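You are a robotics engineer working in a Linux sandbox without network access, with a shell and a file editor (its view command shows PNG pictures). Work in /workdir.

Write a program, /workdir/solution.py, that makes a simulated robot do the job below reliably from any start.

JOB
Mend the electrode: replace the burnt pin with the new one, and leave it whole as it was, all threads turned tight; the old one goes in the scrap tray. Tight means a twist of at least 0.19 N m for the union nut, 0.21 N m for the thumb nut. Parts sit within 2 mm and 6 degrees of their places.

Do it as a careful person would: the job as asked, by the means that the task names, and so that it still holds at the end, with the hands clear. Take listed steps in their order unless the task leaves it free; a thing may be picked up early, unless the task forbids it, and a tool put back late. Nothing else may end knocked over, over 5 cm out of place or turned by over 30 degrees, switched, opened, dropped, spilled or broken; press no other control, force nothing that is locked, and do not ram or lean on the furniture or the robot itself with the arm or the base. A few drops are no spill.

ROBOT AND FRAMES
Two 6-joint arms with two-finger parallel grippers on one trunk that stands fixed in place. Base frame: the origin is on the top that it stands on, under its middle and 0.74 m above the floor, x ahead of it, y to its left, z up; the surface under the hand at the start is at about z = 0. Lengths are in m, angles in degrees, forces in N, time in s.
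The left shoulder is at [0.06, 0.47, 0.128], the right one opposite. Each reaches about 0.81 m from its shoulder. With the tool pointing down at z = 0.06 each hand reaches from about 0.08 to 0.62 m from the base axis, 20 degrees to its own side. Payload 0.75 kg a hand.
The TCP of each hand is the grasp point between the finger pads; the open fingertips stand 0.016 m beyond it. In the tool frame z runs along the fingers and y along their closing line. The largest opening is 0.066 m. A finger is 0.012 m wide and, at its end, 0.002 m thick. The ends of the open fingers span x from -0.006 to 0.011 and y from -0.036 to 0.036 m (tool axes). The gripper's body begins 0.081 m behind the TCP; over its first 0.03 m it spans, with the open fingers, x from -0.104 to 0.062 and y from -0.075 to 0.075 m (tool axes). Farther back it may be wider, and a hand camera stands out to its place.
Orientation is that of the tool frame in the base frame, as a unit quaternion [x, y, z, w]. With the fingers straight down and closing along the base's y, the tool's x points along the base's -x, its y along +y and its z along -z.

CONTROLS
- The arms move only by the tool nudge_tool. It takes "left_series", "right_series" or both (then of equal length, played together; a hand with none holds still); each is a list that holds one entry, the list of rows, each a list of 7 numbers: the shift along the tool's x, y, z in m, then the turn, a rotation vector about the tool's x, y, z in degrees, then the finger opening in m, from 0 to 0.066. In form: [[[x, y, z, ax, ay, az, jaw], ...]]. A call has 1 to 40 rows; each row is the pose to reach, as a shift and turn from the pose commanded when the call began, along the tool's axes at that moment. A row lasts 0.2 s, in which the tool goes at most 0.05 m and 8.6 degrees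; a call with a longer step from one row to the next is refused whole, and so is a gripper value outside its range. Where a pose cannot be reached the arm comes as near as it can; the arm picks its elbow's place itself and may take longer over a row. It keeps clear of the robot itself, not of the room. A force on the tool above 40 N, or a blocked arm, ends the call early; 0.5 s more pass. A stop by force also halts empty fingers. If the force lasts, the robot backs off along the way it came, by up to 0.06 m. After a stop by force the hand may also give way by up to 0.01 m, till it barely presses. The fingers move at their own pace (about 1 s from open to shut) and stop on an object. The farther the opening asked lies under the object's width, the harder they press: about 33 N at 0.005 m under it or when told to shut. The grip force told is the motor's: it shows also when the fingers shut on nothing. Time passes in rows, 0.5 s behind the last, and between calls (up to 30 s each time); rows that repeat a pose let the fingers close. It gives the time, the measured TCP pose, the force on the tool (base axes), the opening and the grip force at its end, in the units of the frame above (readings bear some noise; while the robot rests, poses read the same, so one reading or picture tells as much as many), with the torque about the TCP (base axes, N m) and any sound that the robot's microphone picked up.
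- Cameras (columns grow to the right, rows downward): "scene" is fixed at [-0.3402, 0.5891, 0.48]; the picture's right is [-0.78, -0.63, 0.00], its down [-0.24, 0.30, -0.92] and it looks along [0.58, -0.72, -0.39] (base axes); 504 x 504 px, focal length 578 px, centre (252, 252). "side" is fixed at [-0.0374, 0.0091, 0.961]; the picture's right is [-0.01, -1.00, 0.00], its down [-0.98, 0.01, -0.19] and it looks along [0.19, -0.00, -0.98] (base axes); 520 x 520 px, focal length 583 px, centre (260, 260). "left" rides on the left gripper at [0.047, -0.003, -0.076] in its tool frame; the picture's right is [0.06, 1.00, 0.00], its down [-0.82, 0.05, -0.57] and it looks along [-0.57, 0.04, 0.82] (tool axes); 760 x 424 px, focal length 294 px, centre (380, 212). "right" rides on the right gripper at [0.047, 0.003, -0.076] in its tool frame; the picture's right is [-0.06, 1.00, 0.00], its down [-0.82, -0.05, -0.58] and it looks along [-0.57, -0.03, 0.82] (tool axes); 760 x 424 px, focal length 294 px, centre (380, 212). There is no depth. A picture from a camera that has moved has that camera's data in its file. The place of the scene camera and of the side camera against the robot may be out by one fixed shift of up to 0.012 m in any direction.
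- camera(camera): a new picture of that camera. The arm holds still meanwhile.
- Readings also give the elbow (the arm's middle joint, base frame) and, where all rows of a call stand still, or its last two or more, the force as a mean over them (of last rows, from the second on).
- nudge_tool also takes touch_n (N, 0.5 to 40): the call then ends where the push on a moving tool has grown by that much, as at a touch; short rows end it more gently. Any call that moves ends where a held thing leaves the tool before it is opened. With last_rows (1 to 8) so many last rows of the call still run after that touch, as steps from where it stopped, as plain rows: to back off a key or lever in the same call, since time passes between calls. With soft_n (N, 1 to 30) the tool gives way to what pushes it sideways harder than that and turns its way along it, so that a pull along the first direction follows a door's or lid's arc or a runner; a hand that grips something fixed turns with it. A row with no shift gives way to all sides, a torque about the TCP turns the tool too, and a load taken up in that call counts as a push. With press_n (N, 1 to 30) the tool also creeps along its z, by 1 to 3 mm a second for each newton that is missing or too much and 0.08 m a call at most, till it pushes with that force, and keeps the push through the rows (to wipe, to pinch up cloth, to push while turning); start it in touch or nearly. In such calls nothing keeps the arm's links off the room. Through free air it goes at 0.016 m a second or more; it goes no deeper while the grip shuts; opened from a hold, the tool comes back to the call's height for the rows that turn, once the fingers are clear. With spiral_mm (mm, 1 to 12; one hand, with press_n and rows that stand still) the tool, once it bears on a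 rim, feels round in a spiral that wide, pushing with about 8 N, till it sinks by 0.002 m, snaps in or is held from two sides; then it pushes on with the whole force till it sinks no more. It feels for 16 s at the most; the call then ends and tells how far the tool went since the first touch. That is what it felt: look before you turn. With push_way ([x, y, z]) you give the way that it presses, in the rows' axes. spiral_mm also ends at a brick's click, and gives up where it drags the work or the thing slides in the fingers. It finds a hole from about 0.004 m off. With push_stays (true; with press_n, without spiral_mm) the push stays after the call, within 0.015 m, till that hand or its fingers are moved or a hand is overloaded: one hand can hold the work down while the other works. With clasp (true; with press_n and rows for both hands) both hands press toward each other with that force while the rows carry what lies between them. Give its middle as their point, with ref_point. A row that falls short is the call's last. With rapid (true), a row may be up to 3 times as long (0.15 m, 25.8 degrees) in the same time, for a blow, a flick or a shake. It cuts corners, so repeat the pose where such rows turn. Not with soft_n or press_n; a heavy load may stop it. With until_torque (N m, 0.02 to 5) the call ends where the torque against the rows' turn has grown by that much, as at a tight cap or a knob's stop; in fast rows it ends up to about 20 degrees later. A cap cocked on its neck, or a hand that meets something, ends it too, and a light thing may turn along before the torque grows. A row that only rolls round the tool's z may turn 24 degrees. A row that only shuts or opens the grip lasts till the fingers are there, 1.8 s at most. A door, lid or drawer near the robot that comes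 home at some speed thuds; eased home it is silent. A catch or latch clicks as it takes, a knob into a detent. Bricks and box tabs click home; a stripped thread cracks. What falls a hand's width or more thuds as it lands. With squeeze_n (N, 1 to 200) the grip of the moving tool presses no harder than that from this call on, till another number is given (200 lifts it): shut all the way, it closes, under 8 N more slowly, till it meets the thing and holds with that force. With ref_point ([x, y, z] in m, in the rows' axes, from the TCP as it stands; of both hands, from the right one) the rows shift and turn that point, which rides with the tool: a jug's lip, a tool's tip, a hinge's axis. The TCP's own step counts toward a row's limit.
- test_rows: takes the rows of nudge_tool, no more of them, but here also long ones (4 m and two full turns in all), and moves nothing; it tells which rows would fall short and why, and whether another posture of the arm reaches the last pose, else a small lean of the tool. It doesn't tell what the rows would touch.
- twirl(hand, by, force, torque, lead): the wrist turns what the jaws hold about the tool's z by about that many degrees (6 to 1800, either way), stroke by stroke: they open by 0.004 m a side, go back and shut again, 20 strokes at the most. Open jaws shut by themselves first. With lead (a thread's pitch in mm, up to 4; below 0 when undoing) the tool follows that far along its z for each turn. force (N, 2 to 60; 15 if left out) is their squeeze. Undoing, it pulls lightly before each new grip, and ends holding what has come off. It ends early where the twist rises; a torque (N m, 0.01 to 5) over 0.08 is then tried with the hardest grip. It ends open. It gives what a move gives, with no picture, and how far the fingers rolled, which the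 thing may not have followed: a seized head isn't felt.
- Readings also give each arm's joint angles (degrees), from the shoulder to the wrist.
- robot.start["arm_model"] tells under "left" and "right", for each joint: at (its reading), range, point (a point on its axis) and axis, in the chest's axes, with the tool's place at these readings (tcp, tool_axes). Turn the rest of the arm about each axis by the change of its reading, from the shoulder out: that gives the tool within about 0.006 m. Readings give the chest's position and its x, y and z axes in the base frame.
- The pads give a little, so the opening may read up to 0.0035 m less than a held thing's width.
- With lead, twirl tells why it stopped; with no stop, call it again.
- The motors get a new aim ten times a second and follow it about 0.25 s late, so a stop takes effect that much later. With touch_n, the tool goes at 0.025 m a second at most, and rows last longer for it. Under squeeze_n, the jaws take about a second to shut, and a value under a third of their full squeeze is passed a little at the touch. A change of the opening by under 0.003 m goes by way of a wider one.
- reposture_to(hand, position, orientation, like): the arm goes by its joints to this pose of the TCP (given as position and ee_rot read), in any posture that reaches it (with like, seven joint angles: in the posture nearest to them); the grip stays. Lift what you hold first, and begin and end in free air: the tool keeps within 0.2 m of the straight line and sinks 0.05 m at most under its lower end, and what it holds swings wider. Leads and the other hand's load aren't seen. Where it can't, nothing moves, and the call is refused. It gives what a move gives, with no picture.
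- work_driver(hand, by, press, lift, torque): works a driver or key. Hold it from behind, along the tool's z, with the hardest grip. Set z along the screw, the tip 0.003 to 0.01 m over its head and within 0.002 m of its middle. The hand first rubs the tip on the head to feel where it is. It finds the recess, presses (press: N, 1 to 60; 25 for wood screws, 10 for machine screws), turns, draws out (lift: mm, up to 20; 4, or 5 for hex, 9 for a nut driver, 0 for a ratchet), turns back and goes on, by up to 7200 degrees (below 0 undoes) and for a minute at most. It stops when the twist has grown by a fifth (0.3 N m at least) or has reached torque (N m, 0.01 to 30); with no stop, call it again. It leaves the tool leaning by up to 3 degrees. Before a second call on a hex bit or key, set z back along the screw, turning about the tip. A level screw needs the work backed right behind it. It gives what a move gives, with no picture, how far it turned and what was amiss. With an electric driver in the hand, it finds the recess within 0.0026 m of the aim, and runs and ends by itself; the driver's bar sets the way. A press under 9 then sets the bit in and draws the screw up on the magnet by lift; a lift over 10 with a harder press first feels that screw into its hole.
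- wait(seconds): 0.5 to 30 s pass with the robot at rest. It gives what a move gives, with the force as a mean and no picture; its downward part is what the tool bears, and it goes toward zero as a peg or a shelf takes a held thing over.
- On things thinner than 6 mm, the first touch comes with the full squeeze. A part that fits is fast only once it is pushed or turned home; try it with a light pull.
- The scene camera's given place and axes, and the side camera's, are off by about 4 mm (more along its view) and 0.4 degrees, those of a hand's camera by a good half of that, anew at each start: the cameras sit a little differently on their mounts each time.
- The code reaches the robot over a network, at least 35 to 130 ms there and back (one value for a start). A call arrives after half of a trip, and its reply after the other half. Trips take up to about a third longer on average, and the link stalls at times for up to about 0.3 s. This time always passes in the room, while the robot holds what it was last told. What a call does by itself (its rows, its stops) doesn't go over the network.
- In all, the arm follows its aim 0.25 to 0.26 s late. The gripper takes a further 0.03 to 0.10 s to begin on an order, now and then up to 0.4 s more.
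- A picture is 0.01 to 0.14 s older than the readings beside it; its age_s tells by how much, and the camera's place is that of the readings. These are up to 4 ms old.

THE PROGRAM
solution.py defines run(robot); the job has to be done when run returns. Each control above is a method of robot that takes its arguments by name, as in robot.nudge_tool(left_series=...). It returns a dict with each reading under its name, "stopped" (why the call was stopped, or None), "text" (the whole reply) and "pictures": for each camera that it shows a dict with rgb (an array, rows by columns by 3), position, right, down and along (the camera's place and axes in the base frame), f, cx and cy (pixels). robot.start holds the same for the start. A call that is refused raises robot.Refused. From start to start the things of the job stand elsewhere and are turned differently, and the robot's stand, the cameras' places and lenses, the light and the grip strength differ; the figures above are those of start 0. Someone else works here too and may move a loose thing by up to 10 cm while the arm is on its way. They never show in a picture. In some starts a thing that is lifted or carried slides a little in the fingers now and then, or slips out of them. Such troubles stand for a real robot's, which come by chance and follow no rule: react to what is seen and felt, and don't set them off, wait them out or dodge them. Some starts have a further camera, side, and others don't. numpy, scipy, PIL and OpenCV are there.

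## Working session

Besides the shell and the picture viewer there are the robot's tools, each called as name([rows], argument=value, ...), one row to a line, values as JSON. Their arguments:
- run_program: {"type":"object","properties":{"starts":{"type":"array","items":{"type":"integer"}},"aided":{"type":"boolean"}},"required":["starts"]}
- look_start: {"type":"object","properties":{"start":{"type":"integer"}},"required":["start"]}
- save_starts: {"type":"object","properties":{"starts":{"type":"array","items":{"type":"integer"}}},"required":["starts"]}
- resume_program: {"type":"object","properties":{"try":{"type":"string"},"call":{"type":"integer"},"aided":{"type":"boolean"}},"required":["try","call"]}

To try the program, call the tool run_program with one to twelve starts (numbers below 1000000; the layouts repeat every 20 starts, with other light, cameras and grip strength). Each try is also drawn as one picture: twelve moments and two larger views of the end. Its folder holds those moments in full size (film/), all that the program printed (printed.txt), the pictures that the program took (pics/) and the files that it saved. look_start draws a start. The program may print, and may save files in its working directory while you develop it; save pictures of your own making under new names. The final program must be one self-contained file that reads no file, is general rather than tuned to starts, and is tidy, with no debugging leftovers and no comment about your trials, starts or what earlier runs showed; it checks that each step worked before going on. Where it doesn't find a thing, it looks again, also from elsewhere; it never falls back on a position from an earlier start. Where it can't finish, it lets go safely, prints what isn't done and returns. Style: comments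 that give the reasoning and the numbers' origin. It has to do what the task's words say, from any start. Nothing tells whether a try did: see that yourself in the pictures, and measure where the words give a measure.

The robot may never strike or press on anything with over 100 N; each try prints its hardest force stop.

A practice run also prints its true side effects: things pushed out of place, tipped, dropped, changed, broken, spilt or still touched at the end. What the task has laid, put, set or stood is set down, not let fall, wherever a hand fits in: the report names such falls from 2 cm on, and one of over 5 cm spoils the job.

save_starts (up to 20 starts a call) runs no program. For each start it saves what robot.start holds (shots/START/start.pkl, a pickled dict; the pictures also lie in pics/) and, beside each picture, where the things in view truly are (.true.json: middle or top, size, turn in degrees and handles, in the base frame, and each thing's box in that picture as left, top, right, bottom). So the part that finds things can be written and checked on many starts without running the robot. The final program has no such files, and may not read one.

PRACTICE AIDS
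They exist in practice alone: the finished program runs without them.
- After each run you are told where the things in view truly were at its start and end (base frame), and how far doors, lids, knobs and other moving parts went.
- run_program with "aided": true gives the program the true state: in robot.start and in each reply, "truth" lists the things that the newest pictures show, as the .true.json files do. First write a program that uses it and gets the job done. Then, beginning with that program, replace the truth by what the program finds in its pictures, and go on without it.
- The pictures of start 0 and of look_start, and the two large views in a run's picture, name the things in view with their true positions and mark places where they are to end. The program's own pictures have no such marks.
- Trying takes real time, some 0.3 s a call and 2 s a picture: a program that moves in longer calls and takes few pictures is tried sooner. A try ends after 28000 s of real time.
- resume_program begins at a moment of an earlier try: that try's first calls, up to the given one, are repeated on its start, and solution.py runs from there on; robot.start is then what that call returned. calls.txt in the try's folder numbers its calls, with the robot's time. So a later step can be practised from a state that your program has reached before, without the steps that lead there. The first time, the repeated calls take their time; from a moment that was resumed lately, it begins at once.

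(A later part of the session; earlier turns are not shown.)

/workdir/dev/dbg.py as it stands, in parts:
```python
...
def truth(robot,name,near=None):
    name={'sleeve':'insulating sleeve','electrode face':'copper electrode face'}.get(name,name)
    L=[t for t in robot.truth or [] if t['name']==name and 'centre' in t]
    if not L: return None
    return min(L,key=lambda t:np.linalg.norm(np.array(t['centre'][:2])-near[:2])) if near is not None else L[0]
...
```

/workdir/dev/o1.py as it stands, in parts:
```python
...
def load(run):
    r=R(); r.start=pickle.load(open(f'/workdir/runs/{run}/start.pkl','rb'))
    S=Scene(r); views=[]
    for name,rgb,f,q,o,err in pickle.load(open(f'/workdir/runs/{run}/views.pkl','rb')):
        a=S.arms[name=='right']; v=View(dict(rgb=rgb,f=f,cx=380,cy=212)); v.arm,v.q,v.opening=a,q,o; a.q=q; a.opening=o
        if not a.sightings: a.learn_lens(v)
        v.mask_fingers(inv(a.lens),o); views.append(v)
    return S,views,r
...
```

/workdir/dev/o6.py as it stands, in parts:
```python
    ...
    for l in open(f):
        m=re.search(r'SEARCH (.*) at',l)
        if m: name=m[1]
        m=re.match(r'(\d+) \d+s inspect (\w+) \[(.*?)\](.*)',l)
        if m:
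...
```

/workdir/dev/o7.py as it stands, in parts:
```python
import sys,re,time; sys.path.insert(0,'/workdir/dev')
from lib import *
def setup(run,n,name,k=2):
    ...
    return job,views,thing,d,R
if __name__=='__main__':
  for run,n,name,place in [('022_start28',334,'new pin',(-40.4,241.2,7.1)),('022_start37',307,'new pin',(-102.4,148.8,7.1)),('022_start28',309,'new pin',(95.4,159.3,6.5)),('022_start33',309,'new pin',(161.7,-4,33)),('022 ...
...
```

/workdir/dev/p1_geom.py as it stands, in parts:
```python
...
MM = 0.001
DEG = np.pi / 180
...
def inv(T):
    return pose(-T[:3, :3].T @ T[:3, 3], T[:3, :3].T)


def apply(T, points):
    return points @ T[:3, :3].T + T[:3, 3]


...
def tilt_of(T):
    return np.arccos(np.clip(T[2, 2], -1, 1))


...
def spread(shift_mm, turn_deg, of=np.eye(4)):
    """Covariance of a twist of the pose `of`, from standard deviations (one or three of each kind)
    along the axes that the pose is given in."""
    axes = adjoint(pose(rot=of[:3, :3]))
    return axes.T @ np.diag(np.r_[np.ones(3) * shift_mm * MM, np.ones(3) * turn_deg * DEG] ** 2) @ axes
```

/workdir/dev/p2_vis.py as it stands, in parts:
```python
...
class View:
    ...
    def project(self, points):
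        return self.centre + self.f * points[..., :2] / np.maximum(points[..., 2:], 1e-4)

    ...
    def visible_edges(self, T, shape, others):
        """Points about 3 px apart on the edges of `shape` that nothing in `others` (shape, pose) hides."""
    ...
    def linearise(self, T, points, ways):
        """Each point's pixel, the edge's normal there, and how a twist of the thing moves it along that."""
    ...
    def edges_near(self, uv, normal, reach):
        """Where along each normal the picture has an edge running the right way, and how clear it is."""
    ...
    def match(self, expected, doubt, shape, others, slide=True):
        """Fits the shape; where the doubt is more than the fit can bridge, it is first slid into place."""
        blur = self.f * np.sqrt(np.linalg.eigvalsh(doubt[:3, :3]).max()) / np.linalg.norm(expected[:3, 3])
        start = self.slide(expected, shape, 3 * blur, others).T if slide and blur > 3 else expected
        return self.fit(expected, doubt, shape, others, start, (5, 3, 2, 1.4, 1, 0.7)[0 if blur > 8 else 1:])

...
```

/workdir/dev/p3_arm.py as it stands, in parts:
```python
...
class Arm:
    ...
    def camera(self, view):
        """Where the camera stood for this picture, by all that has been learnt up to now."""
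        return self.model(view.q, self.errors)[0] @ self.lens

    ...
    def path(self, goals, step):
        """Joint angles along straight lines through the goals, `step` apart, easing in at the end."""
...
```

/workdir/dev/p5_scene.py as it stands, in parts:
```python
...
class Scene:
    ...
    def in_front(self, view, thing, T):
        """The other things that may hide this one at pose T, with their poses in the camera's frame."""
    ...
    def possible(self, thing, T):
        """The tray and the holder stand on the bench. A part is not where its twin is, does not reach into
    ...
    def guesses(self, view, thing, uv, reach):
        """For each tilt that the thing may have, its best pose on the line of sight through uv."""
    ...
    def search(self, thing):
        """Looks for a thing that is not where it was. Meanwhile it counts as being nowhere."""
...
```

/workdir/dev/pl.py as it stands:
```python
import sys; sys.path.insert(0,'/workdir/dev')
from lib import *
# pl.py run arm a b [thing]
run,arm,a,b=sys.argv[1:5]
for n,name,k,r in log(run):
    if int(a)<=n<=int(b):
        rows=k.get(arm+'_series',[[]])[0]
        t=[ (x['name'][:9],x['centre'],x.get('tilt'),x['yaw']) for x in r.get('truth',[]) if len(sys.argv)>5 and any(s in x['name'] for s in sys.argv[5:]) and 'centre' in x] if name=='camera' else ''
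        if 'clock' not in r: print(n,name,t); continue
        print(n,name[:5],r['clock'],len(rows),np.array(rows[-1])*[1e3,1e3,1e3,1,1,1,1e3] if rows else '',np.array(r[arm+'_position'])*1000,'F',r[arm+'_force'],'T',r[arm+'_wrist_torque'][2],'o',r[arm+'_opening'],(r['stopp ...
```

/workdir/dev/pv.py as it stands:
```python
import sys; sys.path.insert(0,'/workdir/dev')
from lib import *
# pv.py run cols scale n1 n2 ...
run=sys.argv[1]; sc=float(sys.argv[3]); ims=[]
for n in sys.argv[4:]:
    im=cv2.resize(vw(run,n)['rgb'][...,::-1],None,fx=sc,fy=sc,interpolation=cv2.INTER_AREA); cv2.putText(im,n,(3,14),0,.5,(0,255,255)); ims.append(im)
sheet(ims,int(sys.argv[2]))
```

```bash
cd /workdir; for s in 35 28 33; do echo "### $s"; grep -v ' sight ' runs/023_start$s/dev.txt | cut -c1-200 | head -90; done
```

```text
### 35
15 32s surveyed scrap tray at [151.7 157.5  13.8] tilt 0.0 err [-0.3  1.5 -0.3] true tilt 0 yaw -14.0 new pin at [ 211.3 -190.8   37. ] tilt 0.0 err [ 1.3 -0.8  0. ] true tilt 0 yaw -90.0
checkpoint 15
15 32s ===== 0
21 56s calibrated right zero [-0.   0.3 -0.6  2.3 -0.4 -1.5] jig in base [147.1   5.1] by trunk [151.1   2. ]
23 60s measure True 0.74 113 new pin at [ 210.1 -189.6   36.8] tilt 0.0 err [ 0.1  0.4 -0.2] true tilt 0 yaw -90.0 moved [-1.3  1.2 -0.2]
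26 65s measure True 0.76 159 new pin at [ 210.2 -189.3   36.7] tilt 0.3 err [ 0.2  0.7 -0.3] true tilt 0 yaw -90.0 moved [-0.1  0.4 -0.1]
27 67s closed right new pin 8.9 yaw 0 lean 0 belly [ 3.2  0.  21.1]
29 71s DROP new pin at [ 209.  -191.8   71.7] tilt 0.8 err [ 0.   0.2 -0.3] true tilt 0 yaw -90.0
dropped new pin; trying again
31 STOPPED stopped in row 4 (right hand): the held thing left the tool; the commanded pose is now the
33 79s SEARCH new pin at [ 209.1 -189.5  100.6] tilt 0.7 err [-10.9   1.5  51.6] true tilt 0 yaw -100.0
39 91s inspect True [181.  -60.   29.3] new pin at [196.2 -52.7  19.6] tilt 67.6 err [-23.8 138.3 -29.4] true tilt 0 yaw -100.0
41 100s measure False 0.52 86 new pin at [196.2 -52.7  19.6] tilt 67.6 err [-23.8 138.3 -29.4] true tilt 0 yaw -100.0 moved [0. 0. 0.]
41 100s SEARCH new pin at [196.2 -52.7  19.6] tilt 67.6 err [-23.8 138.3 -29.4] true tilt 0 yaw -100.0
48 120s inspect False [191.1 184.6   7.6] 
52 132s inspect False [188.8 172.3  19.7] 
56 148s inspect False [201.5 100.7  19.4] 
60 164s inspect False [184.3  89.6  25. ] 
65 184s inspect True [ 220.  -191.5   49.2] new pin at [ 220.1 -190.8   49.7] tilt 0.3 err [0.1 0.2 0.7] true tilt 0 yaw -100.0
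67 191s measure True 0.68 141 new pin at [ 220.1 -190.7   49.8] tilt 0.0 err [0.1 0.3 0.8] true tilt 0 yaw -100.0 moved [-0.   0.3  0.1]
74 202s measure True 0.73 212 new pin at [ 219.8 -190.6   50. ] tilt 0.2 err [-0.2  0.4  1. ] true tilt 0 yaw -100.0 moved [-0.3 -0.1  0.2]
75 204s closed right new pin 9.0 yaw 0 lean 0 belly [ 4.   0.  20.1]
78 209s hold 0.10 147 belly [ 3.6  0.4 22.5] shift [-0.4  0.4  2.4] turn [-0.2 -0.2  0. ] new pin at [ 274.4 -195.6   46.7] tilt 0.5 err [ 1.4 -0.6 -2.3] true tilt 1 yaw -101.0
80 214s lower True entry miss [ 1.1 -0.9] end miss [-0.5  0.5  1.8] F [1.5, 1.8, -2.2]
84 219s measure True 0.65 144 new pin at [ 273.6 -197.8   31.7] tilt 0.4 err [ 0.6 -0.8 -1.3] true tilt 0 yaw -101.0 moved [-0.6  0.1  0.5]
checkpoint 84
84 219s ===== 1
86 221s measure True 0.58 142 new pin at [ 273.3 -197.6   32. ] tilt 0.5 err [ 0.3 -0.6 -1. ] true tilt 0 yaw -101.0 moved [-0.4  0.2  0.3]
88 225s measure True 0.64 206 new pin at [ 273.2 -197.4   33.2] tilt 0.2 err [ 0.2 -0.4  0.2] true tilt 0 yaw -101.0 moved [0.1 0.2 1.1]
89 227s closed right new pin 9.0 yaw 0 lean 0 belly [ 2.4  0.  19.7]
90 229s DROP new pin at [ 273.1 -197.7   39.9] tilt 0.3 err [ 0.1 -0.7 -0.1] true tilt 0 yaw -101.0
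dropped new pin; trying again
93 233s hold 0.10 136 belly [ 2.9 -0.1 25.5] shift [ 0.5 -0.1  5.8] turn [-0.1 -0.2  0. ] new pin at [ 272.  -199.1   43. ] tilt 0.1 err [ 0.  -1.1  1. ] true tilt 0 yaw -101.0
96 239s lower True entry miss [0.3 0.3] end miss [-1.4 -1.7 -1.1] F [3.2, 5.0, 2.7]
100 245s measure True 0.65 141 new pin at [ 274.9 -195.9   34.3] tilt 0.3 err [-0.1 -0.9  1.3] true tilt 0 yaw -101.0 moved [-0.2 -0.3  0.2]
103 251s measure True 0.67 206 new pin at [ 275.  -195.4   34. ] tilt 0.2 err [-0.  -0.4  1. ] true tilt 0 yaw -101.0 moved [ 0.1  0.6 -0.2]
104 252s closed right new pin 9.0 yaw 0 lean 0 belly [ 3.5  0.  21.2]
107 257s hold 0.68 121 belly [ 3.3 -0.  21.4] shift [-0.2 -0.   0.1] turn [-0.3  0.1 -0. ] new pin at [ 272.4 -198.9   47.7] tilt 0.2 err [ 0.4 -0.9  0.7] true tilt 0 yaw -101.0
109 261s lower True entry miss [1.  1.3] end miss [-0.4  0.2 -1. ] F [-2.0, -2.3, 4.0]
113 267s measure True 0.63 144 new pin at [ 274.  -198.    34.1] tilt 0.1 err [ 0.  -1.   1.1] true tilt 0 yaw -101.0 moved [ 0.  -0.5  0. ]
114 272s DONE
real 373 cpu 51
### 28
15 32s surveyed scrap tray at [  88.5 -261.2   13.7] tilt 0.0 err [-1.5 -1.2 -0.3] true tilt 0 yaw 93.0 new pin at [ 89.1 192.4  37. ] tilt 0.0 err [-0.9  2.4 -0. ] true tilt 0 yaw 90.0
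checkpoint 15
15 32s ===== 0
22 59s calibrated left zero [-0.1  0.3 -0.7 -0.2 -0.7 -2.3] jig in base [154.6   0. ] by trunk [156.    0.6]
24 63s measure True 0.68 127 new pin at [ 90.8 189.7  36.3] tilt 0.1 err [ 0.8 -0.3 -0.7] true tilt 0 yaw 90.0 moved [ 1.8 -2.7 -0.7]
27 69s measure True 0.71 191 new pin at [ 91.7 189.8  36.4] tilt 0.6 err [ 1.7 -0.2 -0.6] true tilt 0 yaw 90.0 moved [ 0.7 -0.1  0.1]
28 70s closed left new pin 8.8 yaw 0 lean 0 belly [ 2.5 -0.  21.2]
30 74s DROP new pin at [ 91.4 190.   63.6] tilt 0.5 err [ 1.4  0.  -0.4] true tilt 1 yaw 90.0
dropped new pin; trying again
32 STOPPED stopped in row 3 (left hand): the held thing left the tool; the commanded pose is now the 
34 82s SEARCH new pin at [ 91.3 187.4  91.7] tilt 0.6 err [ 1.3 -2.6 54.7] true tilt 0 yaw 102.0
40 94s inspect False [99.  53.7 15.1] 
44 105s inspect False [97.  59.7 29.8] 
50 124s inspect False [102.6  86.7  31. ] 
58 148s inspect False [122.2  75.9 115.7] 
71 188s inspect False [ 104.5 -210.3    5.6] 
75 201s inspect False [ 104.6 -195.9   18.3] 
80 220s inspect False [129.2   3.4  30.2] 
92 260s inspect False [127.1   4.9  19.4] 
the new pin is nowhere to be seen; trying again
97 278s SEARCH new pin at [ 91.3 187.4  91.7] tilt 0.6 err [ 1.3 -2.6 54.7] true tilt 0 yaw 102.0
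103 294s inspect False [98.9 52.6 15.1] 
109 311s inspect False [101.6  68.   23.7] 
117 335s inspect False [122.1  76.9 115.9] 
121 349s inspect False [129.5  18.3  25.2] 
134 392s inspect False [ 104.1 -208.3    7.6] 
138 405s inspect False [ 104.3 -195.5   18.1] 
143 426s inspect False [116.   27.1  88.1] 
147 439s inspect False [130.5  -4.4  24.8] 
the new pin is nowhere to be seen; trying again
160 483s SEARCH new pin at [ 91.3 187.4  91.7] tilt 0.6 err [ 1.3 -2.6 54.7] true tilt 0 yaw 102.0
166 498s inspect False [99.  53.1 15.2] 
170 510s inspect False [96.3 59.  29.6] 
176 529s inspect False [127.    4.8  19.2] 
180 545s inspect True [ 89.3 190.8  48.7] new pin at [ 90.  189.5  33.6] tilt 1.9 err [ 0.  -0.5 -3.4] true tilt 0 yaw 102.0
182 553s measure True 0.69 124 new pin at [ 90.7 189.6  33.8] tilt 1.8 err [ 0.7 -0.4 -3.2] true tilt 0 yaw 102.0 moved [ 0.4 -0.4  0.2]
186 560s measure True 0.71 189 new pin at [ 91.2 189.4  36.2] tilt 1.0 err [ 1.2 -0.6 -0.8] true tilt 0 yaw 102.0 moved [ 1.  -0.3  2.4]
187 561s closed left new pin 8.7 yaw 0 lean 0 belly [ 1.2 -0.  17.8]
190 567s hold 0.69 109 belly [ 1.3  0.1 17.5] shift [ 0.1  0.1 -0.2] turn [ 0.2  0.3 -0. ] new pin at [ 90.2 132.8  50. ] tilt 0.4 err [ 1.2 -0.2 -1. ] true tilt 1 yaw 102.0
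192 571s lower True entry miss [-0.2 -0.3] end miss [-0.6 -0.6  1. ] F [-0.1, 7.5, -2.3]
196 577s measure True 0.69 154 new pin at [ 90.9 134.9  31.9] tilt 0.5 err [-0.1 -1.1 -1.1] true tilt 0 yaw 102.0 moved [-0.5  0.1 -0. ]
checkpoint 196
196 577s ===== 1
198 579s measure True 0.67 154 new pin at [ 90.7 134.9  32. ] tilt 0.6 err [-0.3 -1.1 -1. ] true tilt 0 yaw 102.0 moved [-0.2 -0.1  0. ]
200 583s measure True 0.77 222 new pin at [ 91.  134.9  32.7] tilt 0.6 err [-0.  -1.1 -0.3] true tilt 0 yaw 102.0 moved [0.3 0.1 0.8]
201 584s closed left new pin 9.0 yaw 0 lean 0 belly [ 3.3  0.  19.9]
202 587s DROP new pin at [ 91.1 133.9  46.8] tilt 0.4 err [ 0.1 -1.1 -0.2] true tilt 1 yaw 102.0
dropped new pin; trying again
205 591s hold 0.21 156 belly [ 5.9  0.1 24.7] shift [2.6 0.1 4.7] turn [ 0.1 -5.1  0. ] new pin at [ 88.1 134.   43.6] tilt 5.0 err [-2.9  0.   8.6] true tilt 1 yaw 101.0
207 STOPPED stopped in row 3 (left hand): the force on the tool changed by as much as was asked; the c
208 STOPPED stopped in row 3 (left hand): the force on the tool changed by as much as was asked; the c
208 596s lower False entry miss [-0.1 -1.1] end miss [ 0.   0.1 -9.2] F [-0.2, 3.7, -0.6]
211 602s hold 0.64 152 belly [ 4.6  0.2 27.3] shift [-1.3  0.2  2.6] turn [-0.6  0.7 -0. ] new pin at [141.8 132.1  46.1] tilt 0.7 err [-0.2 -0.9  6.1] true tilt 4 yaw 101.0
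212 STOPPED stopped in row 4 (left hand): the force on the tool changed by as much as was asked; the c
213 STOPPED stopped in row 3 (left hand): the force on the tool changed by as much as was asked; the c
213 605s lower False entry miss [-1.8  0.2] end miss [-0.7 -1.6 -6. ] F [-0.8, 2.2, -0.8]
216 610s hold 0.79 147 belly [ 4.2  0.2 30.6] shift [-0.4 -0.   3.3] turn [0.1 2.9 0. ] new pin at [171.7 170.7  46. ] tilt 3.0 err [-0.3 -0.3  3. ] true tilt 4 yaw 101.0
218 STOPPED stopped in row 6 (left hand): the force on the tool changed by as much as was asked; the c
219 STOPPED stopped in row 3 (left hand): the force on the tool changed by as much as was asked; the c
219 615s lower True entry miss [0.5 0.9] end miss [ 0.3 -1.5 -2.7] F [-3.7, 7.5, -1.5]
223 622s measure True 0.79 154 new pin at [170.7 172.8  35.2] tilt 0.2 err [-0.3 -0.2  2.2] true tilt 0 yaw 101.0 moved [-0.7 -0.  -0.5]
225 625s measure True 0.77 220 new pin at [171.5 172.8  33.7] tilt 0.2 err [ 0.5 -0.2  0.7] true tilt 0 yaw 101.0 moved [ 0.9  0.1 -1.5]
226 627s closed left new pin 9.0 yaw 0 lean 0 belly [ 2.3 -0.  21.8]
229 631s hold 0.76 122 belly [ 2.1  0.  22.2] shift [-0.3  0.   0.4] turn [ 0.2  0.3 -0. ] new pin at [172.8 171.3  47. ] tilt 0.5 err [ 0.8 -0.7  0. ] true tilt 0 yaw 101.0
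231 636s lower True entry miss [-1.1 -0.3] end miss [ 0.1  0.9 -0.3] F [2.7, -3.9, -2.1]
235 642s measure True 0.74 154 new pin at [171.7 169.8  33.3] tilt 0.2 err [ 0.7 -0.2  0.3] true tilt 0 yaw 101.0 moved [-0.3 -0.  -0. ]
236 646s DONE
real 887 cpu 156
### 33
15 32s surveyed scrap tray at [210.2 263.   13.7] tilt 0.0 err [ 0.2  3.  -0.3] true tilt 0 yaw -87.0 new pin at [ 211.7 -191.9   37. ] tilt 0.0 err [ 1.7 -1.9 -0. ] true tilt 0 yaw -90.0
checkpoint 15
15 32s ===== 0
21 55s calibrated right zero [-0.   0.2 -0.8 -0.  -1.8 -0.8] jig in base [158.8   1.6] by trunk [149.4  -3.5]
23 61s measure True 0.67 138 new pin at [ 210.  -188.4   36.9] tilt 0.2 err [ 0.   1.6 -0.1] true tilt 0 yaw -90.0 moved [-1.5  3.7 -0.1]
29 70s measure True 0.72 193 new pin at [ 210.4 -189.1   36.5] tilt 1.1 err [ 0.4  0.9 -0.5] true tilt 0 yaw -90.0 moved [ 0.7 -1.4 -0.4]
30 72s closed right new pin 9.1 yaw 120 lean 0 belly [ 3.1 -0.  20.2]
32 76s DROP new pin at [ 209.8 -190.5   91.2] tilt 1.6 err [-0.2  0.5  0.2] true tilt 1 yaw -90.0
dropped new pin; trying again
35 82s SEARCH new pin at [ 210.  -190.1   91.3] tilt 1.5 err [ 13.  -97.1  85.3] true tilt 94 yaw -90.0
41 98s inspect True [184.3 -93.5  19.4] new pin at [198.  -92.6   4.4] tilt 91.9 err [ 1.   0.4 -1.6] true tilt 94 yaw -90.0
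43 106s measure True 0.81 113 new pin at [197.6 -91.8   4.4] tilt 92.0 err [ 0.6  1.2 -1.6] true tilt 94 yaw -90.0 moved [-0.4  1.   0.1]
43 106s STAND_UP new pin at [197.6 -91.8   4.4] tilt 92.0 err [ 0.6  1.2 -1.6] true tilt 94 yaw -90.0
43 106s DRAG new pin at [197.6 -91.8   4.4] tilt 92.0 err [ 0.6  1.2 -1.6] true tilt 94 yaw -90.0
47 STOPPED stopped in row 5 (right hand): the force on the tool changed by as much as was asked; the 
48 STOPPED stopped in row 4 (right hand): the force on the tool changed by as much as was asked; the 
48 117s lower False entry miss [0.  0.1] end miss [-2.4  0.4 -5.6] F [-3.0, -5.6, -0.7]
50 124s stood new pin at [197.6 -91.8   4.4] tilt 92.0 err [-0.4  5.2 -1.6] true tilt 94 yaw 115.0
50 124s SEARCH new pin at [197.6 -91.8   4.4] tilt 92.0 err [-0.4  5.2 -1.6] true tilt 94 yaw 115.0
56 138s inspect True [184.1 -91.2  33.6] new pin at [198.3 -96.4   4.8] tilt 93.2 err [ 0.3  0.6 -1.2] true tilt 94 yaw 115.0
58 144s measure True 0.75 120 new pin at [198.5 -95.7   4.8] tilt 93.3 err [ 0.5  1.3 -1.2] true tilt 94 yaw 115.0 moved [0.2 0.7 0. ]
58 144s STAND_UP new pin at [198.5 -95.7   4.8] tilt 93.3 err [ 0.5  1.3 -1.2] true tilt 94 yaw 115.0
58 144s DRAG new pin at [198.5 -95.7   4.8] tilt 93.3 err [ 0.5  1.3 -1.2] true tilt 94 yaw 115.0
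65 161s lower False entry miss [-0.3 -0.2] end miss [ 0.1 -0.4 -3. ] F [-0.8, 0.3, 4.3]
67 167s stood new pin at [198.5 -95.7   4.8] tilt 93.3 err [ 0.5 12.3 -1.2] true tilt 94 yaw 111.0
67 167s SEARCH new pin at [198.5 -95.7   4.8] tilt 93.3 err [ 0.5 12.3 -1.2] true tilt 94 yaw 111.0
73 183s inspect True [ 197.5 -107.4    5.4] new pin at [ 198.6 -107.1    4.7] tilt 93.4 err [ 0.6  0.9 -1.3] true tilt 94 yaw 111.0
75 188s measure True 0.74 123 new pin at [ 199.1 -107.9    4.2] tilt 93.4 err [ 1.1  0.1 -1.8] true tilt 94 yaw 111.0 moved [ 1.  -2.3 -0.5]
75 188s STAND_UP new pin at [ 199.1 -107.9    4.2] tilt 93.4 err [ 1.1  0.1 -1.8] true tilt 94 yaw 111.0
75 188s DRAG new pin at [ 199.1 -107.9    4.2] tilt 93.4 err [ 1.1  0.1 -1.8] true tilt 94 yaw 111.0
79 STOPPED stopped in row 8 (right hand): the force on the tool changed by as much as was asked; the 
80 205s lower False entry miss [ 0.3 -0.5] end miss [ 0.2 -3.1 -3.4] F [0.4, 3.2, 7.8]
82 212s stood new pin at [ 199.1 -107.9    4.2] tilt 93.4 err [12.1 18.1 -2.8] true tilt 94 yaw -59.0
82 212s SEARCH new pin at [ 199.1 -107.9    4.2] tilt 93.4 err [12.1 18.1 -2.8] true tilt 94 yaw -59.0
90 234s inspect True [ 188.5 -128.6    7.5] new pin at [ 188.9 -126.5    6.9] tilt 91.2 err [ 1.9 -0.5 -0.1] true tilt 94 yaw -59.0
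92 239s measure True 0.75 121 new pin at [ 189.3 -127.1    7.4] tilt 90.9 err [ 2.3 -1.1  0.4] true tilt 94 yaw -59.0 moved [ 0.3 -0.5  0.3]
92 239s STAND_UP new pin at [ 189.3 -127.1    7.4] tilt 90.9 err [ 2.3 -1.1  0.4] true tilt 94 yaw -59.0
the fingers did not close on the new pin; trying again
97 255s SEARCH new pin at [ 189.3 -127.1    7.4] tilt 90.9 err [ 1.3 -1.1  0.4] true tilt 94 yaw -58.0
104 278s inspect True [ 189.3 -127.4    5.6] new pin at [ 189.7 -126.6    8.6] tilt 89.1 err [ 1.7 -0.6  1.6] true tilt 94 yaw -58.0
106 283s measure True 0.77 125 new pin at [ 190.4 -127.7    8.7] tilt 89.1 err [ 2.4 -1.7  1.7] true tilt 94 yaw -58.0 moved [ 0.4 -0.7  0. ]
106 283s STAND_UP new pin at [ 190.4 -127.7    8.7] tilt 89.1 err [ 2.4 -1.7  1.7] true tilt 94 yaw -58.0
the fingers did not close on the new pin; trying again
115 304s SEARCH new pin at [ 190.4 -127.7    8.7] tilt 89.1 err [ 3.4 -2.7  1.7] true tilt 94 yaw -51.0
122 326s inspect True [ 188.5 -126.2    6.5] new pin at [ 188.4 -125.     5.1] tilt 91.8 err [ 1.4 -0.  -1.9] true tilt 94 yaw -51.0
124 331s measure True 0.71 120 new pin at [ 188.6 -125.4    5.8] tilt 91.3 err [ 1.6 -0.4 -1.2] true tilt 94 yaw -51.0 moved [ 0.3 -0.5  0.4]
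124 331s STAND_UP new pin at [ 188.6 -125.4    5.8] tilt 91.3 err [ 1.6 -0.4 -1.2] true tilt 94 yaw -51.0
the fingers did not close on the new pin; trying again
134 356s SEARCH new pin at [ 188.6 -125.4    5.8] tilt 91.3 err [-2.4  3.6 -0.2] true tilt 94 yaw -53.0
141 378s inspect True [ 191.9 -130.6    6.4] new pin at [ 192.6 -129.9    7. ] tilt 90.9 err [ 1.6 -0.9  1. ] true tilt 94 yaw -53.0
143 383s measure True 0.70 121 new pin at [ 192.7 -130.6    7.2] tilt 90.7 err [ 1.7 -1.6  1.2] true tilt 94 yaw -53.0 moved [ 0.1 -0.5  0.1]
143 383s STAND_UP new pin at [ 192.7 -130.6    7.2] tilt 90.7 err [ 1.7 -1.6  1.2] true tilt 94 yaw -53.0
the fingers did not close on the new pin; trying again
Traceback (most recent call last):
  File "solution.py", line 1837, in run
    main(robot,job,first)
    ~~~~^^^^^^^^^^^^^^^^^
  File "solution.py", line 1888, in main
    job.do(step,job.new_pin)
    ~~~~~~^^^^^^^^^^^^^^^^^^
  File "solution.py", line 1699, in do
    raise Trouble(f'gave up on the {part.name}')
<run_path>.Trouble: gave up on the new pin

real 508 cpu 63
```

```bash
cd /workdir; for s in 37; do echo "### $s"; grep -v ' sight ' runs/023_start$s/dev.txt | cut -c1-200 | head -120; done
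```

```text
### 37
15 31s surveyed scrap tray at [  41.9 -262.    13.7] tilt 0.0 err [ 1.9 -2.  -0.3] true tilt 0 yaw 93.0 new pin at [ 39.4 188.3  37. ] tilt 0.0 err [-0.6 -1.7 -0. ] true tilt 0 yaw 90.0
checkpoint 15
15 31s ===== 0
22 59s calibrated left zero [-0.1  0.2 -0.8  2.  -2.2 -0.2] jig in base [105.3  -4.4] by trunk [106.7  -1.4]
24 63s measure True 0.75 121 new pin at [ 41.3 189.4  36.8] tilt 0.3 err [ 1.3 -0.6 -0.2] true tilt 0 yaw 90.0 moved [ 1.7  1.2 -0.2]
28 69s measure True 0.79 171 new pin at [ 42.2 189.2  36.4] tilt 0.5 err [ 2.2 -0.8 -0.6] true tilt 0 yaw 90.0 moved [ 0.8 -0.1 -0.4]
29 71s closed left new pin 8.6 yaw 0 lean 0 belly [ 1.7  0.  20.5]
31 75s DROP new pin at [ 41.8 188.   74.8] tilt 0.7 err [ 1.8 -1.   9.8] true tilt 0 yaw 92.0
dropped new pin; trying again
34 81s SEARCH new pin at [ 42.1 188.2  74.6] tilt 0.5 err [ 2.1 -1.8 37.6] true tilt 0 yaw 102.0
40 93s inspect False [64.4 57.2 29.9] 
44 107s inspect False [50.  53.4 14.9] 
48 122s inspect True [ 38.2 189.7  48.6] new pin at [ 39.2 189.9  45.3] tilt 0.9 err [-0.8 -0.1  8.3] true tilt 0 yaw 102.0
50 130s measure True 0.69 129 new pin at [ 38.9 189.1  44.9] tilt 0.9 err [-1.1 -0.9  7.9] true tilt 0 yaw 102.0 moved [-0.4 -0.8 -0.3]
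54 136s measure True 0.72 177 new pin at [ 38.7 189.   40.9] tilt 0.4 err [-1.3 -1.   3.9] true tilt 0 yaw 102.0 moved [-0.  -0.4 -4. ]
55 138s closed left new pin 8.6 yaw 0 lean 0 belly [ 3.   0.  24.5]
58 143s hold 0.70 110 belly [ 1.6 -0.1 25.6] shift [-1.4 -0.1  1.1] turn [ 0.5 -0.6  0. ] new pin at [ 45.3 130.   49. ] tilt 0.6 err [-0.7  0.   2. ] true tilt 1 yaw 102.0
60 STOPPED stopped in row 6 (left hand): the force on the tool changed by as much as was asked; the c
61 STOPPED stopped in row 3 (left hand): the force on the tool changed by as much as was asked; the c
61 148s lower True entry miss [-0.8 -0.1] end miss [ 0.3  1.2 -2. ] F [1.1, 2.5, -0.3]
65 154s measure True 0.73 139 new pin at [ 42.9 129.2  34.8] tilt 0.2 err [-0.1 -0.8  1.8] true tilt 0 yaw 102.0 moved [ 0.1  0.8 -0.3]
checkpoint 65
65 154s ===== 1
67 155s measure True 0.72 142 new pin at [ 43.  129.2  34.4] tilt 0.2 err [-0.  -0.8  1.4] true tilt 0 yaw 102.0 moved [-0.  -0.1 -0.4]
70 160s measure True 0.80 200 new pin at [ 43.4 129.   33.4] tilt 0.2 err [ 0.4 -1.   0.4] true tilt 0 yaw 102.0 moved [ 0.5 -0.1 -1. ]
71 162s closed left new pin 9.0 yaw 0 lean 0 belly [ 2.8  0.  21.9]
72 164s DROP new pin at [ 44.  128.9  48.6] tilt 0.2 err [-0.  -1.1  0.6] true tilt 1 yaw 102.0
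dropped new pin; trying again
75 168s hold 0.25 137 belly [ 3.2  1.2 30.1] shift [0.4 1.2 8.3] turn [-1.5 -2.  -0. ] new pin at [ 41.7 130.9  40.8] tilt 2.4 err [-1.3 -0.1  6.8] true tilt 3 yaw 98.0
77 STOPPED stopped in row 4 (left hand): the force on the tool changed by as much as was asked; the c
78 STOPPED stopped in row 3 (left hand): the force on the tool changed by as much as was asked; the c
78 173s lower False entry miss [0.1 0.2] end miss [ 0.2  0.2 -6.8] F [-0.7, 4.9, -1.1]
81 179s hold 0.68 130 belly [ 2.6  0.6 32.1] shift [-0.5 -0.6  1.9] turn [ 0.1 -0.6 -0. ] new pin at [ 93.2 130.   48.5] tilt 0.6 err [0.2 0.  4.5] true tilt 3 yaw 99.0
82 STOPPED stopped in row 5 (left hand): the force on the tool changed by as much as was asked; the c
83 STOPPED stopped in row 3 (left hand): the force on the tool changed by as much as was asked; the c
83 182s lower False entry miss [ 0.2 -0.4] end miss [ 0.6 -1.7 -4.7] F [-1.8, 8.7, -1.2]
86 187s hold 0.69 128 belly [ 2.1  0.7 32.8] shift [-0.5  0.1  0.8] turn [-0.2  0.1 -0. ] new pin at [124.2 169.8  49.1] tilt 0.2 err [ 1.2 -1.2  4.1] true tilt 3 yaw 99.0
88 STOPPED stopped in row 5 (left hand): the force on the tool changed by as much as was asked; the c
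89 STOPPED stopped in row 3 (left hand): the force on the tool changed by as much as was asked; the c
89 192s lower False entry miss [-0.1  0.6] end miss [ 0.   0.7 -3.6] F [-0.8, 3.5, -1.3]
91 STOPPED stopped in row 10 (left hand): the force on the tool changed by as much as was asked; the 
93 202s SEARCH new pin at [123.8 169.4  36.6] tilt 0.1 err [ 2.8 -0.6  3.6] true tilt 0 yaw 99.0
101 220s inspect False [121.3  92.8  18.9] 
105 234s inspect False [81.4 82.4 14.2] 
111 251s inspect False [49.4 49.2 16.1] 
117 270s inspect False [83.  83.8 29.5] 
125 293s inspect False [77.5 93.1 20. ] 
131 314s inspect False [-83.  417.3  18.4] 
132 TEXT left hand out of reach, approached as far as the arm can: row 18 (row 18: the arm would meet the robot's body; short by 0.008 m and 0.0 degrees)
137 333s inspect False [45.5 55.3 24.7] 
137 333s inspect False [-79.3  34.1  19.4] 
the new pin is nowhere to be seen; trying again
150 376s SEARCH new pin at [123.8 169.4  36.6] tilt 0.1 err [ 2.8 -0.6  3.6] true tilt 0 yaw 99.0
156 392s inspect False [119.   80.8  15.2] 
160 410s inspect False [116.1  86.2  30.1] 
166 429s inspect False [84.4 87.4 24.2] 
170 440s inspect False [78.3 93.  18.6] 
176 459s inspect True [49.3 49.2 16.6] new pin at [51.  50.1 18.2] tilt 108.6 err [ -70.  -119.9  -14.8] true tilt 0 yaw 99.0
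178 466s measure False 0.57 77 new pin at [51.  50.1 18.2] tilt 108.6 err [ -70.  -119.9  -14.8] true tilt 0 yaw 99.0 moved [0. 0. 0.]
178 466s SEARCH new pin at [51.  50.1 18.2] tilt 108.6 err [ -70.  -119.9  -14.8] true tilt 0 yaw 99.0
185 485s inspect False [  51.3 -190.1   24.2] 
189 499s inspect False [  52.4 -204.8   10.6] 
194 520s inspect False [74.8  4.7 30.1] 
200 539s inspect False [69.1 55.8 88.4] 
208 570s inspect False [77.5  0.6 20.2] 
213 589s inspect False [ 74.1 -27.3  44.1] 
222 620s inspect False [54.  83.5 32.6] 
226 633s inspect False [51.7 52.2 15.2] 
233 658s inspect False [ 50.6 -57.6  13.6] 
238 677s inspect False [ 76.  -10.4  19.5] 
246 700s inspect False [76.7 95.9 18.4] 
250 715s inspect False [ 40.8 220.9  22.1] 
254 727s inspect False [ 34.  224.   33.3] 
261 751s inspect False [  87.2 -226.5   19.1] 
265 765s inspect False [  20.9 -200.5   19.6] 
270 785s inspect False [46.7  5.5 25.1] 
the new pin is nowhere to be seen; trying again
275 801s SEARCH new pin at [51.  50.1 18.2] tilt 108.6 err [ -70.  -119.9  -14.8] true tilt 0 yaw 99.0
282 821s inspect False [  54.4 -209.7    6.9] 
286 835s inspect False [  52.  -190.5   24.3] 
293 862s inspect False [79.2 13.3 30.5] 
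300 889s inspect False [ 74.4 -35.   43.5] 
305 908s inspect False [75.6 -6.8 31. ] 
313 934s inspect False [53.8 88.1 42.6] 
317 948s inspect False [51.6 52.7 15.2] 
329 986s inspect False [77.7 88.9 15.7] 
333 998s inspect False [52.4 68.8 25.7] 
337 1012s inspect False [ 31.7 224.   33.5] 
344 1036s inspect False [  86.2 -224.3   18.6] 
348 1050s inspect False [  20.2 -201.2   19.5] 
352 1064s inspect False [ 54.  -74.3  24.5] 
the new pin is nowhere to be seen; trying again
358 1086s SEARCH new pin at [51.  50.1 18.2] tilt 108.6 err [ -70.  -119.9  -14.8] true tilt 0 yaw 99.0
365 1106s inspect False [  53.7 -207.5   11.5] 
369 1120s inspect False [  50.  -184.9   19.4] 
374 1140s inspect False [75.3  3.3 30.2] 
380 1161s inspect False [79.  14.6 30.2] 
388 1193s inspect False [ 76.9 -10.4  24.7] 
396 1219s inspect False [54.3 83.6 32.7] 
400 1233s inspect False [51.9 51.7 15. ] 
407 1258s inspect False [ 77.1 -21.3  33.7] 
416 1288s inspect False [52.4 69.4 25.5] 
420 1301s inspect False [ 32.5 224.8  33.3] 
427 1325s inspect False [  85.4 -223.1   18.7] 
431 1339s inspect False [  18.3 -200.6   19. ] 
the new pin is nowhere to be seen; trying again
Traceback (most recent call last):
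  File "solution.py", line 1837, in run
    main(robot,job,first)
    ~~~~^^^^^^^^^^^^^^^^^
  File "solution.py", line 1888, in main
    job.do(step,job.new_pin)
    ~~~~~~^^^^^^^^^^^^^^^^^^
  File "solution.py", line 1699, in do
    raise Trouble(f'gave up on the {part.name}')
<run_path>.Trouble: gave up on the new pin

real 1821 cpu 388
```

```bash
cd /workdir; python3 dev/pl.py 023_start33 right 90 98 'new pin' | cut -c1-260;  python3 dev/pl.py 023_start33 right 104 116 'new pin'| cut -c1-260; python3 dev/pv.py 023_start33 2 1 43 58 75 92
```

```text
90 camera [('new pin', [0.187, -0.126, 0.007], 94, -59.0)]
91 nudge 239.2 5 [-2.4  0.4  0.7  0.   0.  -9.6 66. ] [ 194.  -135.1   75.2] F [-0.8, -1.5, -0.3] T -0.02 o 0.0661  
92 camera [('new pin', [0.187, -0.126, 0.007], 94, -59.0)]
93 nudge 246.8 28 [  10.5   14.9   21.8   25.6   17.  -111.5   24. ] [ 179.  -146.7   54.2] F [-1.1, 0.7, 1.4] T -0.17 o 0.0245  
94 nudge 250.2 11 [-16.   -1.   36.2  -0.    0.    0.1  24. ] [ 179.5 -146.9   14.4] F [-0.1, -1.5, -1.7] T 0.17 o 0.0245  
95 nudge 251.6 2 [0. 0. 0. 0. 0. 0. 0.] [ 180.3 -147.    14.7] F [1.2, -0.6, 0.0] T 0.0 o 0.0136  
96 nudge 252.8 2 [ 0.   0.   0.   0.   0.   0.  23.6] [ 179.8 -147.2   14.5] F [-0.2, 0.7, -1.7] T 0.16 o 0.0234  
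97 nudge 255.2 9 [ 15.8   1.3 -36.1   0.   -0.1   0.6  23.6] [ 178.7 -147.9   52. ] F [1.5, 3.4, -2.4] T -0.05 o 0.0234  
98 nudge 264.0 40 [ 51.3   0.6 -58.  -23.8  -1.5 144.4  66. ] [ 198.4 -139.3  127.2] F [-3.0, -9.6, -3.4] T 0.09 o 0.0661  
104 camera [('new pin', [0.188, -0.126, 0.007], 94, -58.0)]
105 nudge 282.6 5 [ -1.1  -0.2  -2.8  -0.1  -0.  -10.1  66. ] [ 195.  -134.8   77.4] F [-0.5, -0.7, -2.5] T -0.01 o 0.0661  
106 camera [('new pin', [0.188, -0.126, 0.007], 94, -58.0)]
107 nudge 290.2 28 [  11.1   14.7   23.1   25.7   17.  -111.6   24. ] [ 181.6 -148.    53.1] F [1.3, 1.4, -2.6] T -0.03 o 0.0241  
108 nudge 293.6 10 [-16.2  -1.5  35.1   0.1   0.1  -0.2  24. ] [ 180.5 -146.1   15.4] F [0.8, 5.2, -3.6] T 0.02 o 0.0241  
109 nudge 295.0 4 [-0.2  0.7  0.2 -0.1 -0.1  0.1 24. ] [ 180.7 -148.5   15.5] F [-0.4, 0.4, -1.0] T -0.16 o 0.0241  
110 nudge 296.4 4 [ 0.1 -0.4  0.3  0.  -0.1 -0.2 24. ] [ 180.3 -145.1   15.3] F [-0.5, 3.1, -4.0] T 0.13 o 0.0241  
111 nudge 297.8 4 [-0.4  1.1  0.1 -0.1  0.   0.1 24. ] [ 181.5 -146.9   15.1] F [1.5, 2.8, -2.1] T 0.01 o 0.0241  
112 nudge 299.2 4 [-0.4  0.1 -0.1  0.  -0.  -0.1 24. ] [ 181.3 -147.1   15.4] F [1.5, 2.3, -0.8] T -0.12 o 0.0241  
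113 nudge 300.4 2 [0. 0. 0. 0. 0. 0. 0.] [ 180.9 -147.4   15.2] F [0.6, -2.0, 0.3] T 0.18 o 0.0129  
114 nudge 301.7 2 [ 0.   0.   0.   0.   0.   0.  22.9] [ 181.3 -147.2   15.4] F [1.5, -1.2, -1.4] T 0.12 o 0.0231  
115 nudge 304.1 9 [ 16.1   0.8 -36.    0.1  -0.2   0.   22.9] [ 180.3 -149.1   53.7] F [1.3, 3.8, -0.8] T -0.06 o 0.0231  
116 nudge 312.9 40 [ 53.1   1.7 -61.4 -25.2  -1.2 150.2  66. ] [ 200.  -138.8  131.1] F [-3.1, -7.3, -5.3] T 0.12 o 0.0658  
```

View /tmp/m.png

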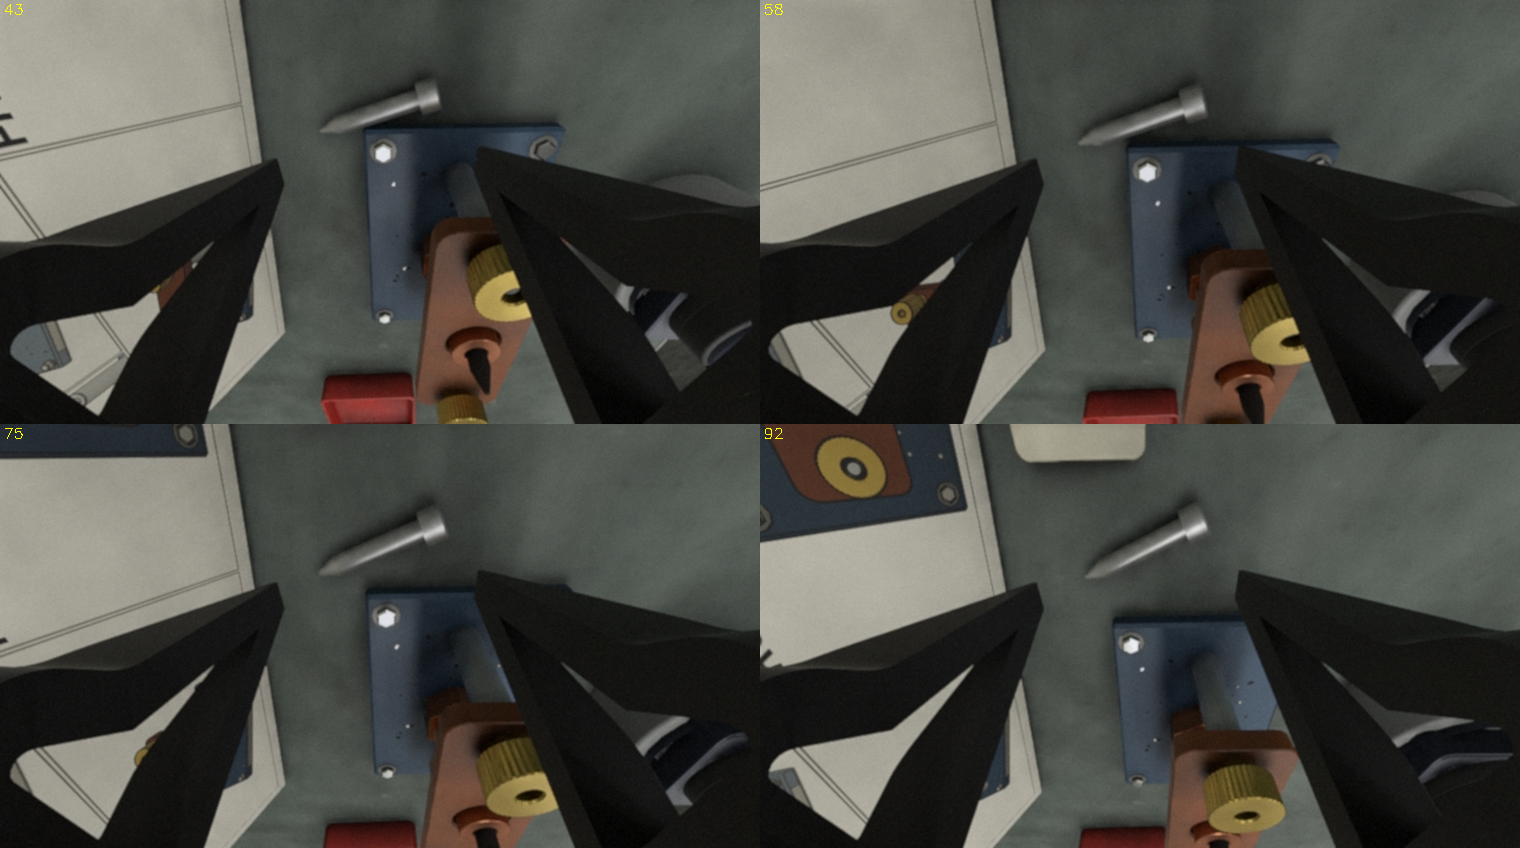

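```bash
cd /workdir; cat > dev/o8.py <<'EOF'
# offline: per-piece support of pin candidates in every inspect
import sys,re,time; sys.path.insert(0,'/workdir/dev')
from o7 import *
from multiprocessing import Pool
def pieces(job,view,thing,T):
    cam=view.arm.camera(view); S=inv(cam)@T; oth=job.in_front(view,thing,T); out=[]
    pts,ways=view.visible_edges(S,thing.shape,oth)
    if len(pts)<5: return [0]*6
    uv,n,J=view.linearise(S,pts,ways); where,clear=view.edges_near(uv,n,3)
    vote=(clear*np.exp(-0.5*(where/0.7)**2)).sum(1); hit=vote/(vote+0.15)
    for lo,hi in ((-1,0.0101),(0.0101,0.056),(0.056,1)):
        m=(pts[:,2]>lo)&(pts[:,2]<=hi); out+=[hit[m].sum(),m.sum()]
    return out
def one(a):
    run,n,name,place=a
    job,views,thing,d,R=setup(run,n,name); place=apply(inv(d['base']),place*MM); t=truth(R,name); res=[]
    for first,second in zip(views,views[::-1]):
        seen=apply(inv(first.arm.camera(first)),place)
        for fit in job.guesses(first,thing,first.project(seen),first.f*0.012/seen[2]):
            fit=job.fit(first,thing,fit.T,spread(2,8),False); o=job.fit(second,thing,fit.T,spread(1,2),False)
            if job.possible(thing,fit.T):
                p=apply(d['base']@fit.T,thing.middle)
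                res.append(dict(run=run,n=n,p=p,tilt=tilt_of(fit.T)/DEG,err=np.linalg.norm(p-t['centre']) if t else 1,ttilt=t and t['tilt'],a=pieces(job,first,thing,fit.T),b=pieces(job,second,thing,o.T),sh=(fit.share,o.share)))
    return res
if __name__=='__main__':
    jobs=[]
    for f in sorted(glob.glob('/workdir/runs/02[23]*/dev.txt')):
        seen=[]
        for l in open(f):
            m=re.search(r'SEARCH (.*) at',l)
            if m: name=m[1]
            m=re.match(r'(\d+) \d+s inspect (\w+) \[(.*?)\](.*)',l)
            if m and 'pin' in name:
                p=np.array(m[3].split(),float)
                if m[2]=='True' and 'tilt 1[56]' not in l and not re.search(r'tilt 1[56]\d',l) or all(np.linalg.norm(p-q)>8 for q in seen): jobs.append((f.split('/')[-2],int(m[1]),name,p))
                seen.append(p)
    print(len(jobs))
    with Pool(2) as p: pickle.dump(sum(p.map(one,jobs),[]),open('/tmp/pins.pkl','wb'))
EOF
time python3 dev/o8.py; python3 - <<'EOF'
import pickle,numpy as np
np.set_printoptions(precision=2,suppress=True,linewidth=200)
D=pickle.load(open('/tmp/pins.pkl','rb'))
def row(r):
    s=np.array(r['a'])+r['b']; return s[::2]/np.maximum(s[1::2],1), s[1::2], s[::2].sum()/max(s[1::2].sum(),1)
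print('TRUE')
for r in D:
    if r['err']<0.006 and abs(r['tilt']-r['ttilt'])<10: print(r['run'],r['n'],round(r['tilt']),*row(r)[:2],round(row(r)[2],2))
print('FALSE')
F=sorted([r for r in D if r['err']>0.03],key=lambda r:-row(r)[2])
for r in F[:30]: print(r['run'],r['n'],r['p']*1000,round(r['tilt']),*row(r)[:2],round(row(r)[2],2))
EOF
```

```text
84
TRUE
022_start28 309 113 [0.59 0.65 0.44] [146. 104.  26.] 0.6
022_start28 334 92 [0.56 0.56 0.64] [115. 116.  30.] 0.57
022_start28 334 94 [0.54 0.56 0.62] [105. 116.  30.] 0.56
022_start37 261 1 [0.76 0.69 0.76] [ 77. 132.  42.] 0.73
022_start37 261 0 [0.76 0.7  0.76] [ 91. 134.  42.] 0.73
022_start37 307 89 [0.51 0.54 0.23] [124. 110.  24.] 0.5
022_start37 307 89 [0.52 0.53 0.25] [116. 108.  24.] 0.5
023_start28 180 2 [0.6  0.73 0.83] [ 57. 126.  36.] 0.71
023_start33 41 92 [0.52 0.8  0.84] [115.  92.  24.] 0.67
023_start33 41 93 [0.51 0.79 0.84] [115.  93.  24.] 0.66
023_start33 56 93 [0.48 0.64 0.78] [98. 84. 20.] 0.58
023_start33 56 94 [0.47 0.64 0.79] [98. 84. 20.] 0.57
023_start33 73 94 [0.45 0.56 0.8 ] [114. 102.  26.] 0.53
023_start33 73 93 [0.45 0.54 0.8 ] [114. 104.  26.] 0.53
023_start33 90 94 [0.41 0.61 0.81] [122. 104.  24.] 0.53
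023_start33 90 89 [0.41 0.75 0.65] [110. 106.  26.] 0.59
023_start33 104 94 [0.39 0.63 0.72] [122. 104.  24.] 0.52
023_start33 104 89 [0.37 0.74 0.23] [111. 112.  26.] 0.52
023_start33 122 93 [0.42 0.64 0.59] [122. 108.  26.] 0.53
023_start33 122 89 [0.34 0.67 0.27] [120. 112.  26.] 0.48
023_start33 141 93 [0.4  0.76 0.64] [124. 110.  26.] 0.57
023_start33 141 89 [0.38 0.77 0.62] [124. 110.  26.] 0.57
023_start35 65 0 [0.69 0.75 0.54] [ 91. 138.  48.] 0.69
023_start35 65 1 [0.68 0.75 0.56] [ 79. 138.  48.] 0.69
023_start37 48 1 [0.67 0.77 0.64] [ 32. 120.  36.] 0.73
FALSE
022_start35 286 [155.    17.92   5.17] 98 [0.56 0.81 0.  ] [35.  1.  0.] 0.57
023_start35 39 [197.65 -52.76  20.16] 67 [0.54 0.51 0.36] [49. 62. 18.] 0.5
022_start28 350 [168.68  78.94   6.18] 96 [0.49 0.   0.  ] [62.  0.  0.] 0.49
023_start37 222 [54.42 81.31 33.44] 21 [0.67 0.49 0.24] [ 35. 133.  26.] 0.49
023_start28 50 [104.59  79.95  33.61] 17 [0.74 0.52 0.08] [ 25. 140.  32.] 0.48
023_start37 333 [50.28 74.85 33.01] 5 [0.4  0.53 0.03] [ 26. 130.  12.] 0.48
023_start28 109 [98.32 74.43 33.78] 8 [0.34 0.55 0.1 ] [ 58. 157.  16.] 0.47
023_start37 222 [51.26 76.62 32.34] 1 [0.35 0.55 0.14] [ 27. 132.  26.] 0.46
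023_start35 56 [204.4  108.56   5.91] 95 [0.31 0.59 0.29] [68. 89. 11.] 0.46
023_start37 270 [43.89 -0.14 43.91] 23 [0.01 0.82 0.49] [50. 60. 12.] 0.45
023_start37 233 [ 42.   -55.62  41.55] 152 [0.45 0.55 0.05] [127.  58.  11.] 0.45
023_start37 313 [51.41 74.45 32.76] 2 [0.43 0.53 0.05] [ 12. 119.  22.] 0.45
023_start37 270 [44.19 15.42 33.74] 23 [0.1  0.68 0.27] [34. 60.  9.] 0.45
023_start37 293 [74.41 15.92 42.9 ] 5 [0.36 0.51 0.01] [52. 91.  4.] 0.45
023_start28 109 [101.29  53.47  13.33] 119 [0.47 0.38 0.  ] [128.  59.   0.] 0.45
023_start37 352 [ 46.61 -75.88  44.03] 20 [0.31 0.58 0.15] [ 93. 168.  36.] 0.45
023_start28 50 [100.76  76.78  32.59] 11 [0.38 0.51 0.19] [ 16. 138.  32.] 0.44
023_start35 39 [198.19 -49.79  17.72] 90 [0.35 0.57 0.38] [83. 66. 13.] 0.44
023_start37 352 [ 49.4  -77.99  32.5 ] 18 [0.85 0.39 0.13] [ 29. 148.  16.] 0.44
023_start37 333 [50.48 77.83 44.8 ] 0 [0.42 0.49 0.31] [ 91. 144.  48.] 0.44
023_start37 313 [49.82 76.29 32.75] 17 [0.83 0.37 0.25] [ 29. 120.  22.] 0.43
023_start37 137 [47.01 52.86 31.6 ] 64 [0.41 0.48 0.31] [77. 88. 26.] 0.43
023_start37 125 [67.82 95.4  32.69] 22 [0.18 0.61 0.14] [ 75. 150.  32.] 0.43
023_start37 176 [50.3  50.16 16.91] 111 [0.41 0.46 0.  ] [100.  72.   2.] 0.43
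023_start37 176 [51.04 50.27 18.33] 109 [0.48 0.38 0.23] [99. 78.  9.] 0.43
023_start28 71 [ 107.34 -202.67    5.91] 93 [0.37 0.49 0.22] [ 99. 102.   8.] 0.42
023_start37 137 [50.43 51.7  30.19] 67 [0.39 0.49 0.3 ] [77. 86. 26.] 0.42
023_start37 40 [51.97 54.12 22.14] 85 [0.4  0.5  0.21] [102.  98.  23.] 0.42
022_start37 336 [ -10.84 -248.37   16.64] 67 [0.17 0.58 0.49] [ 95. 132.  36.] 0.42
023_start37 176 [50.89 50.91 20.  ] 88 [0.4  0.5  0.21] [88. 84. 23.] 0.42
real	3m7.216s
user	5m52.323s
sys	0m1.321s
```

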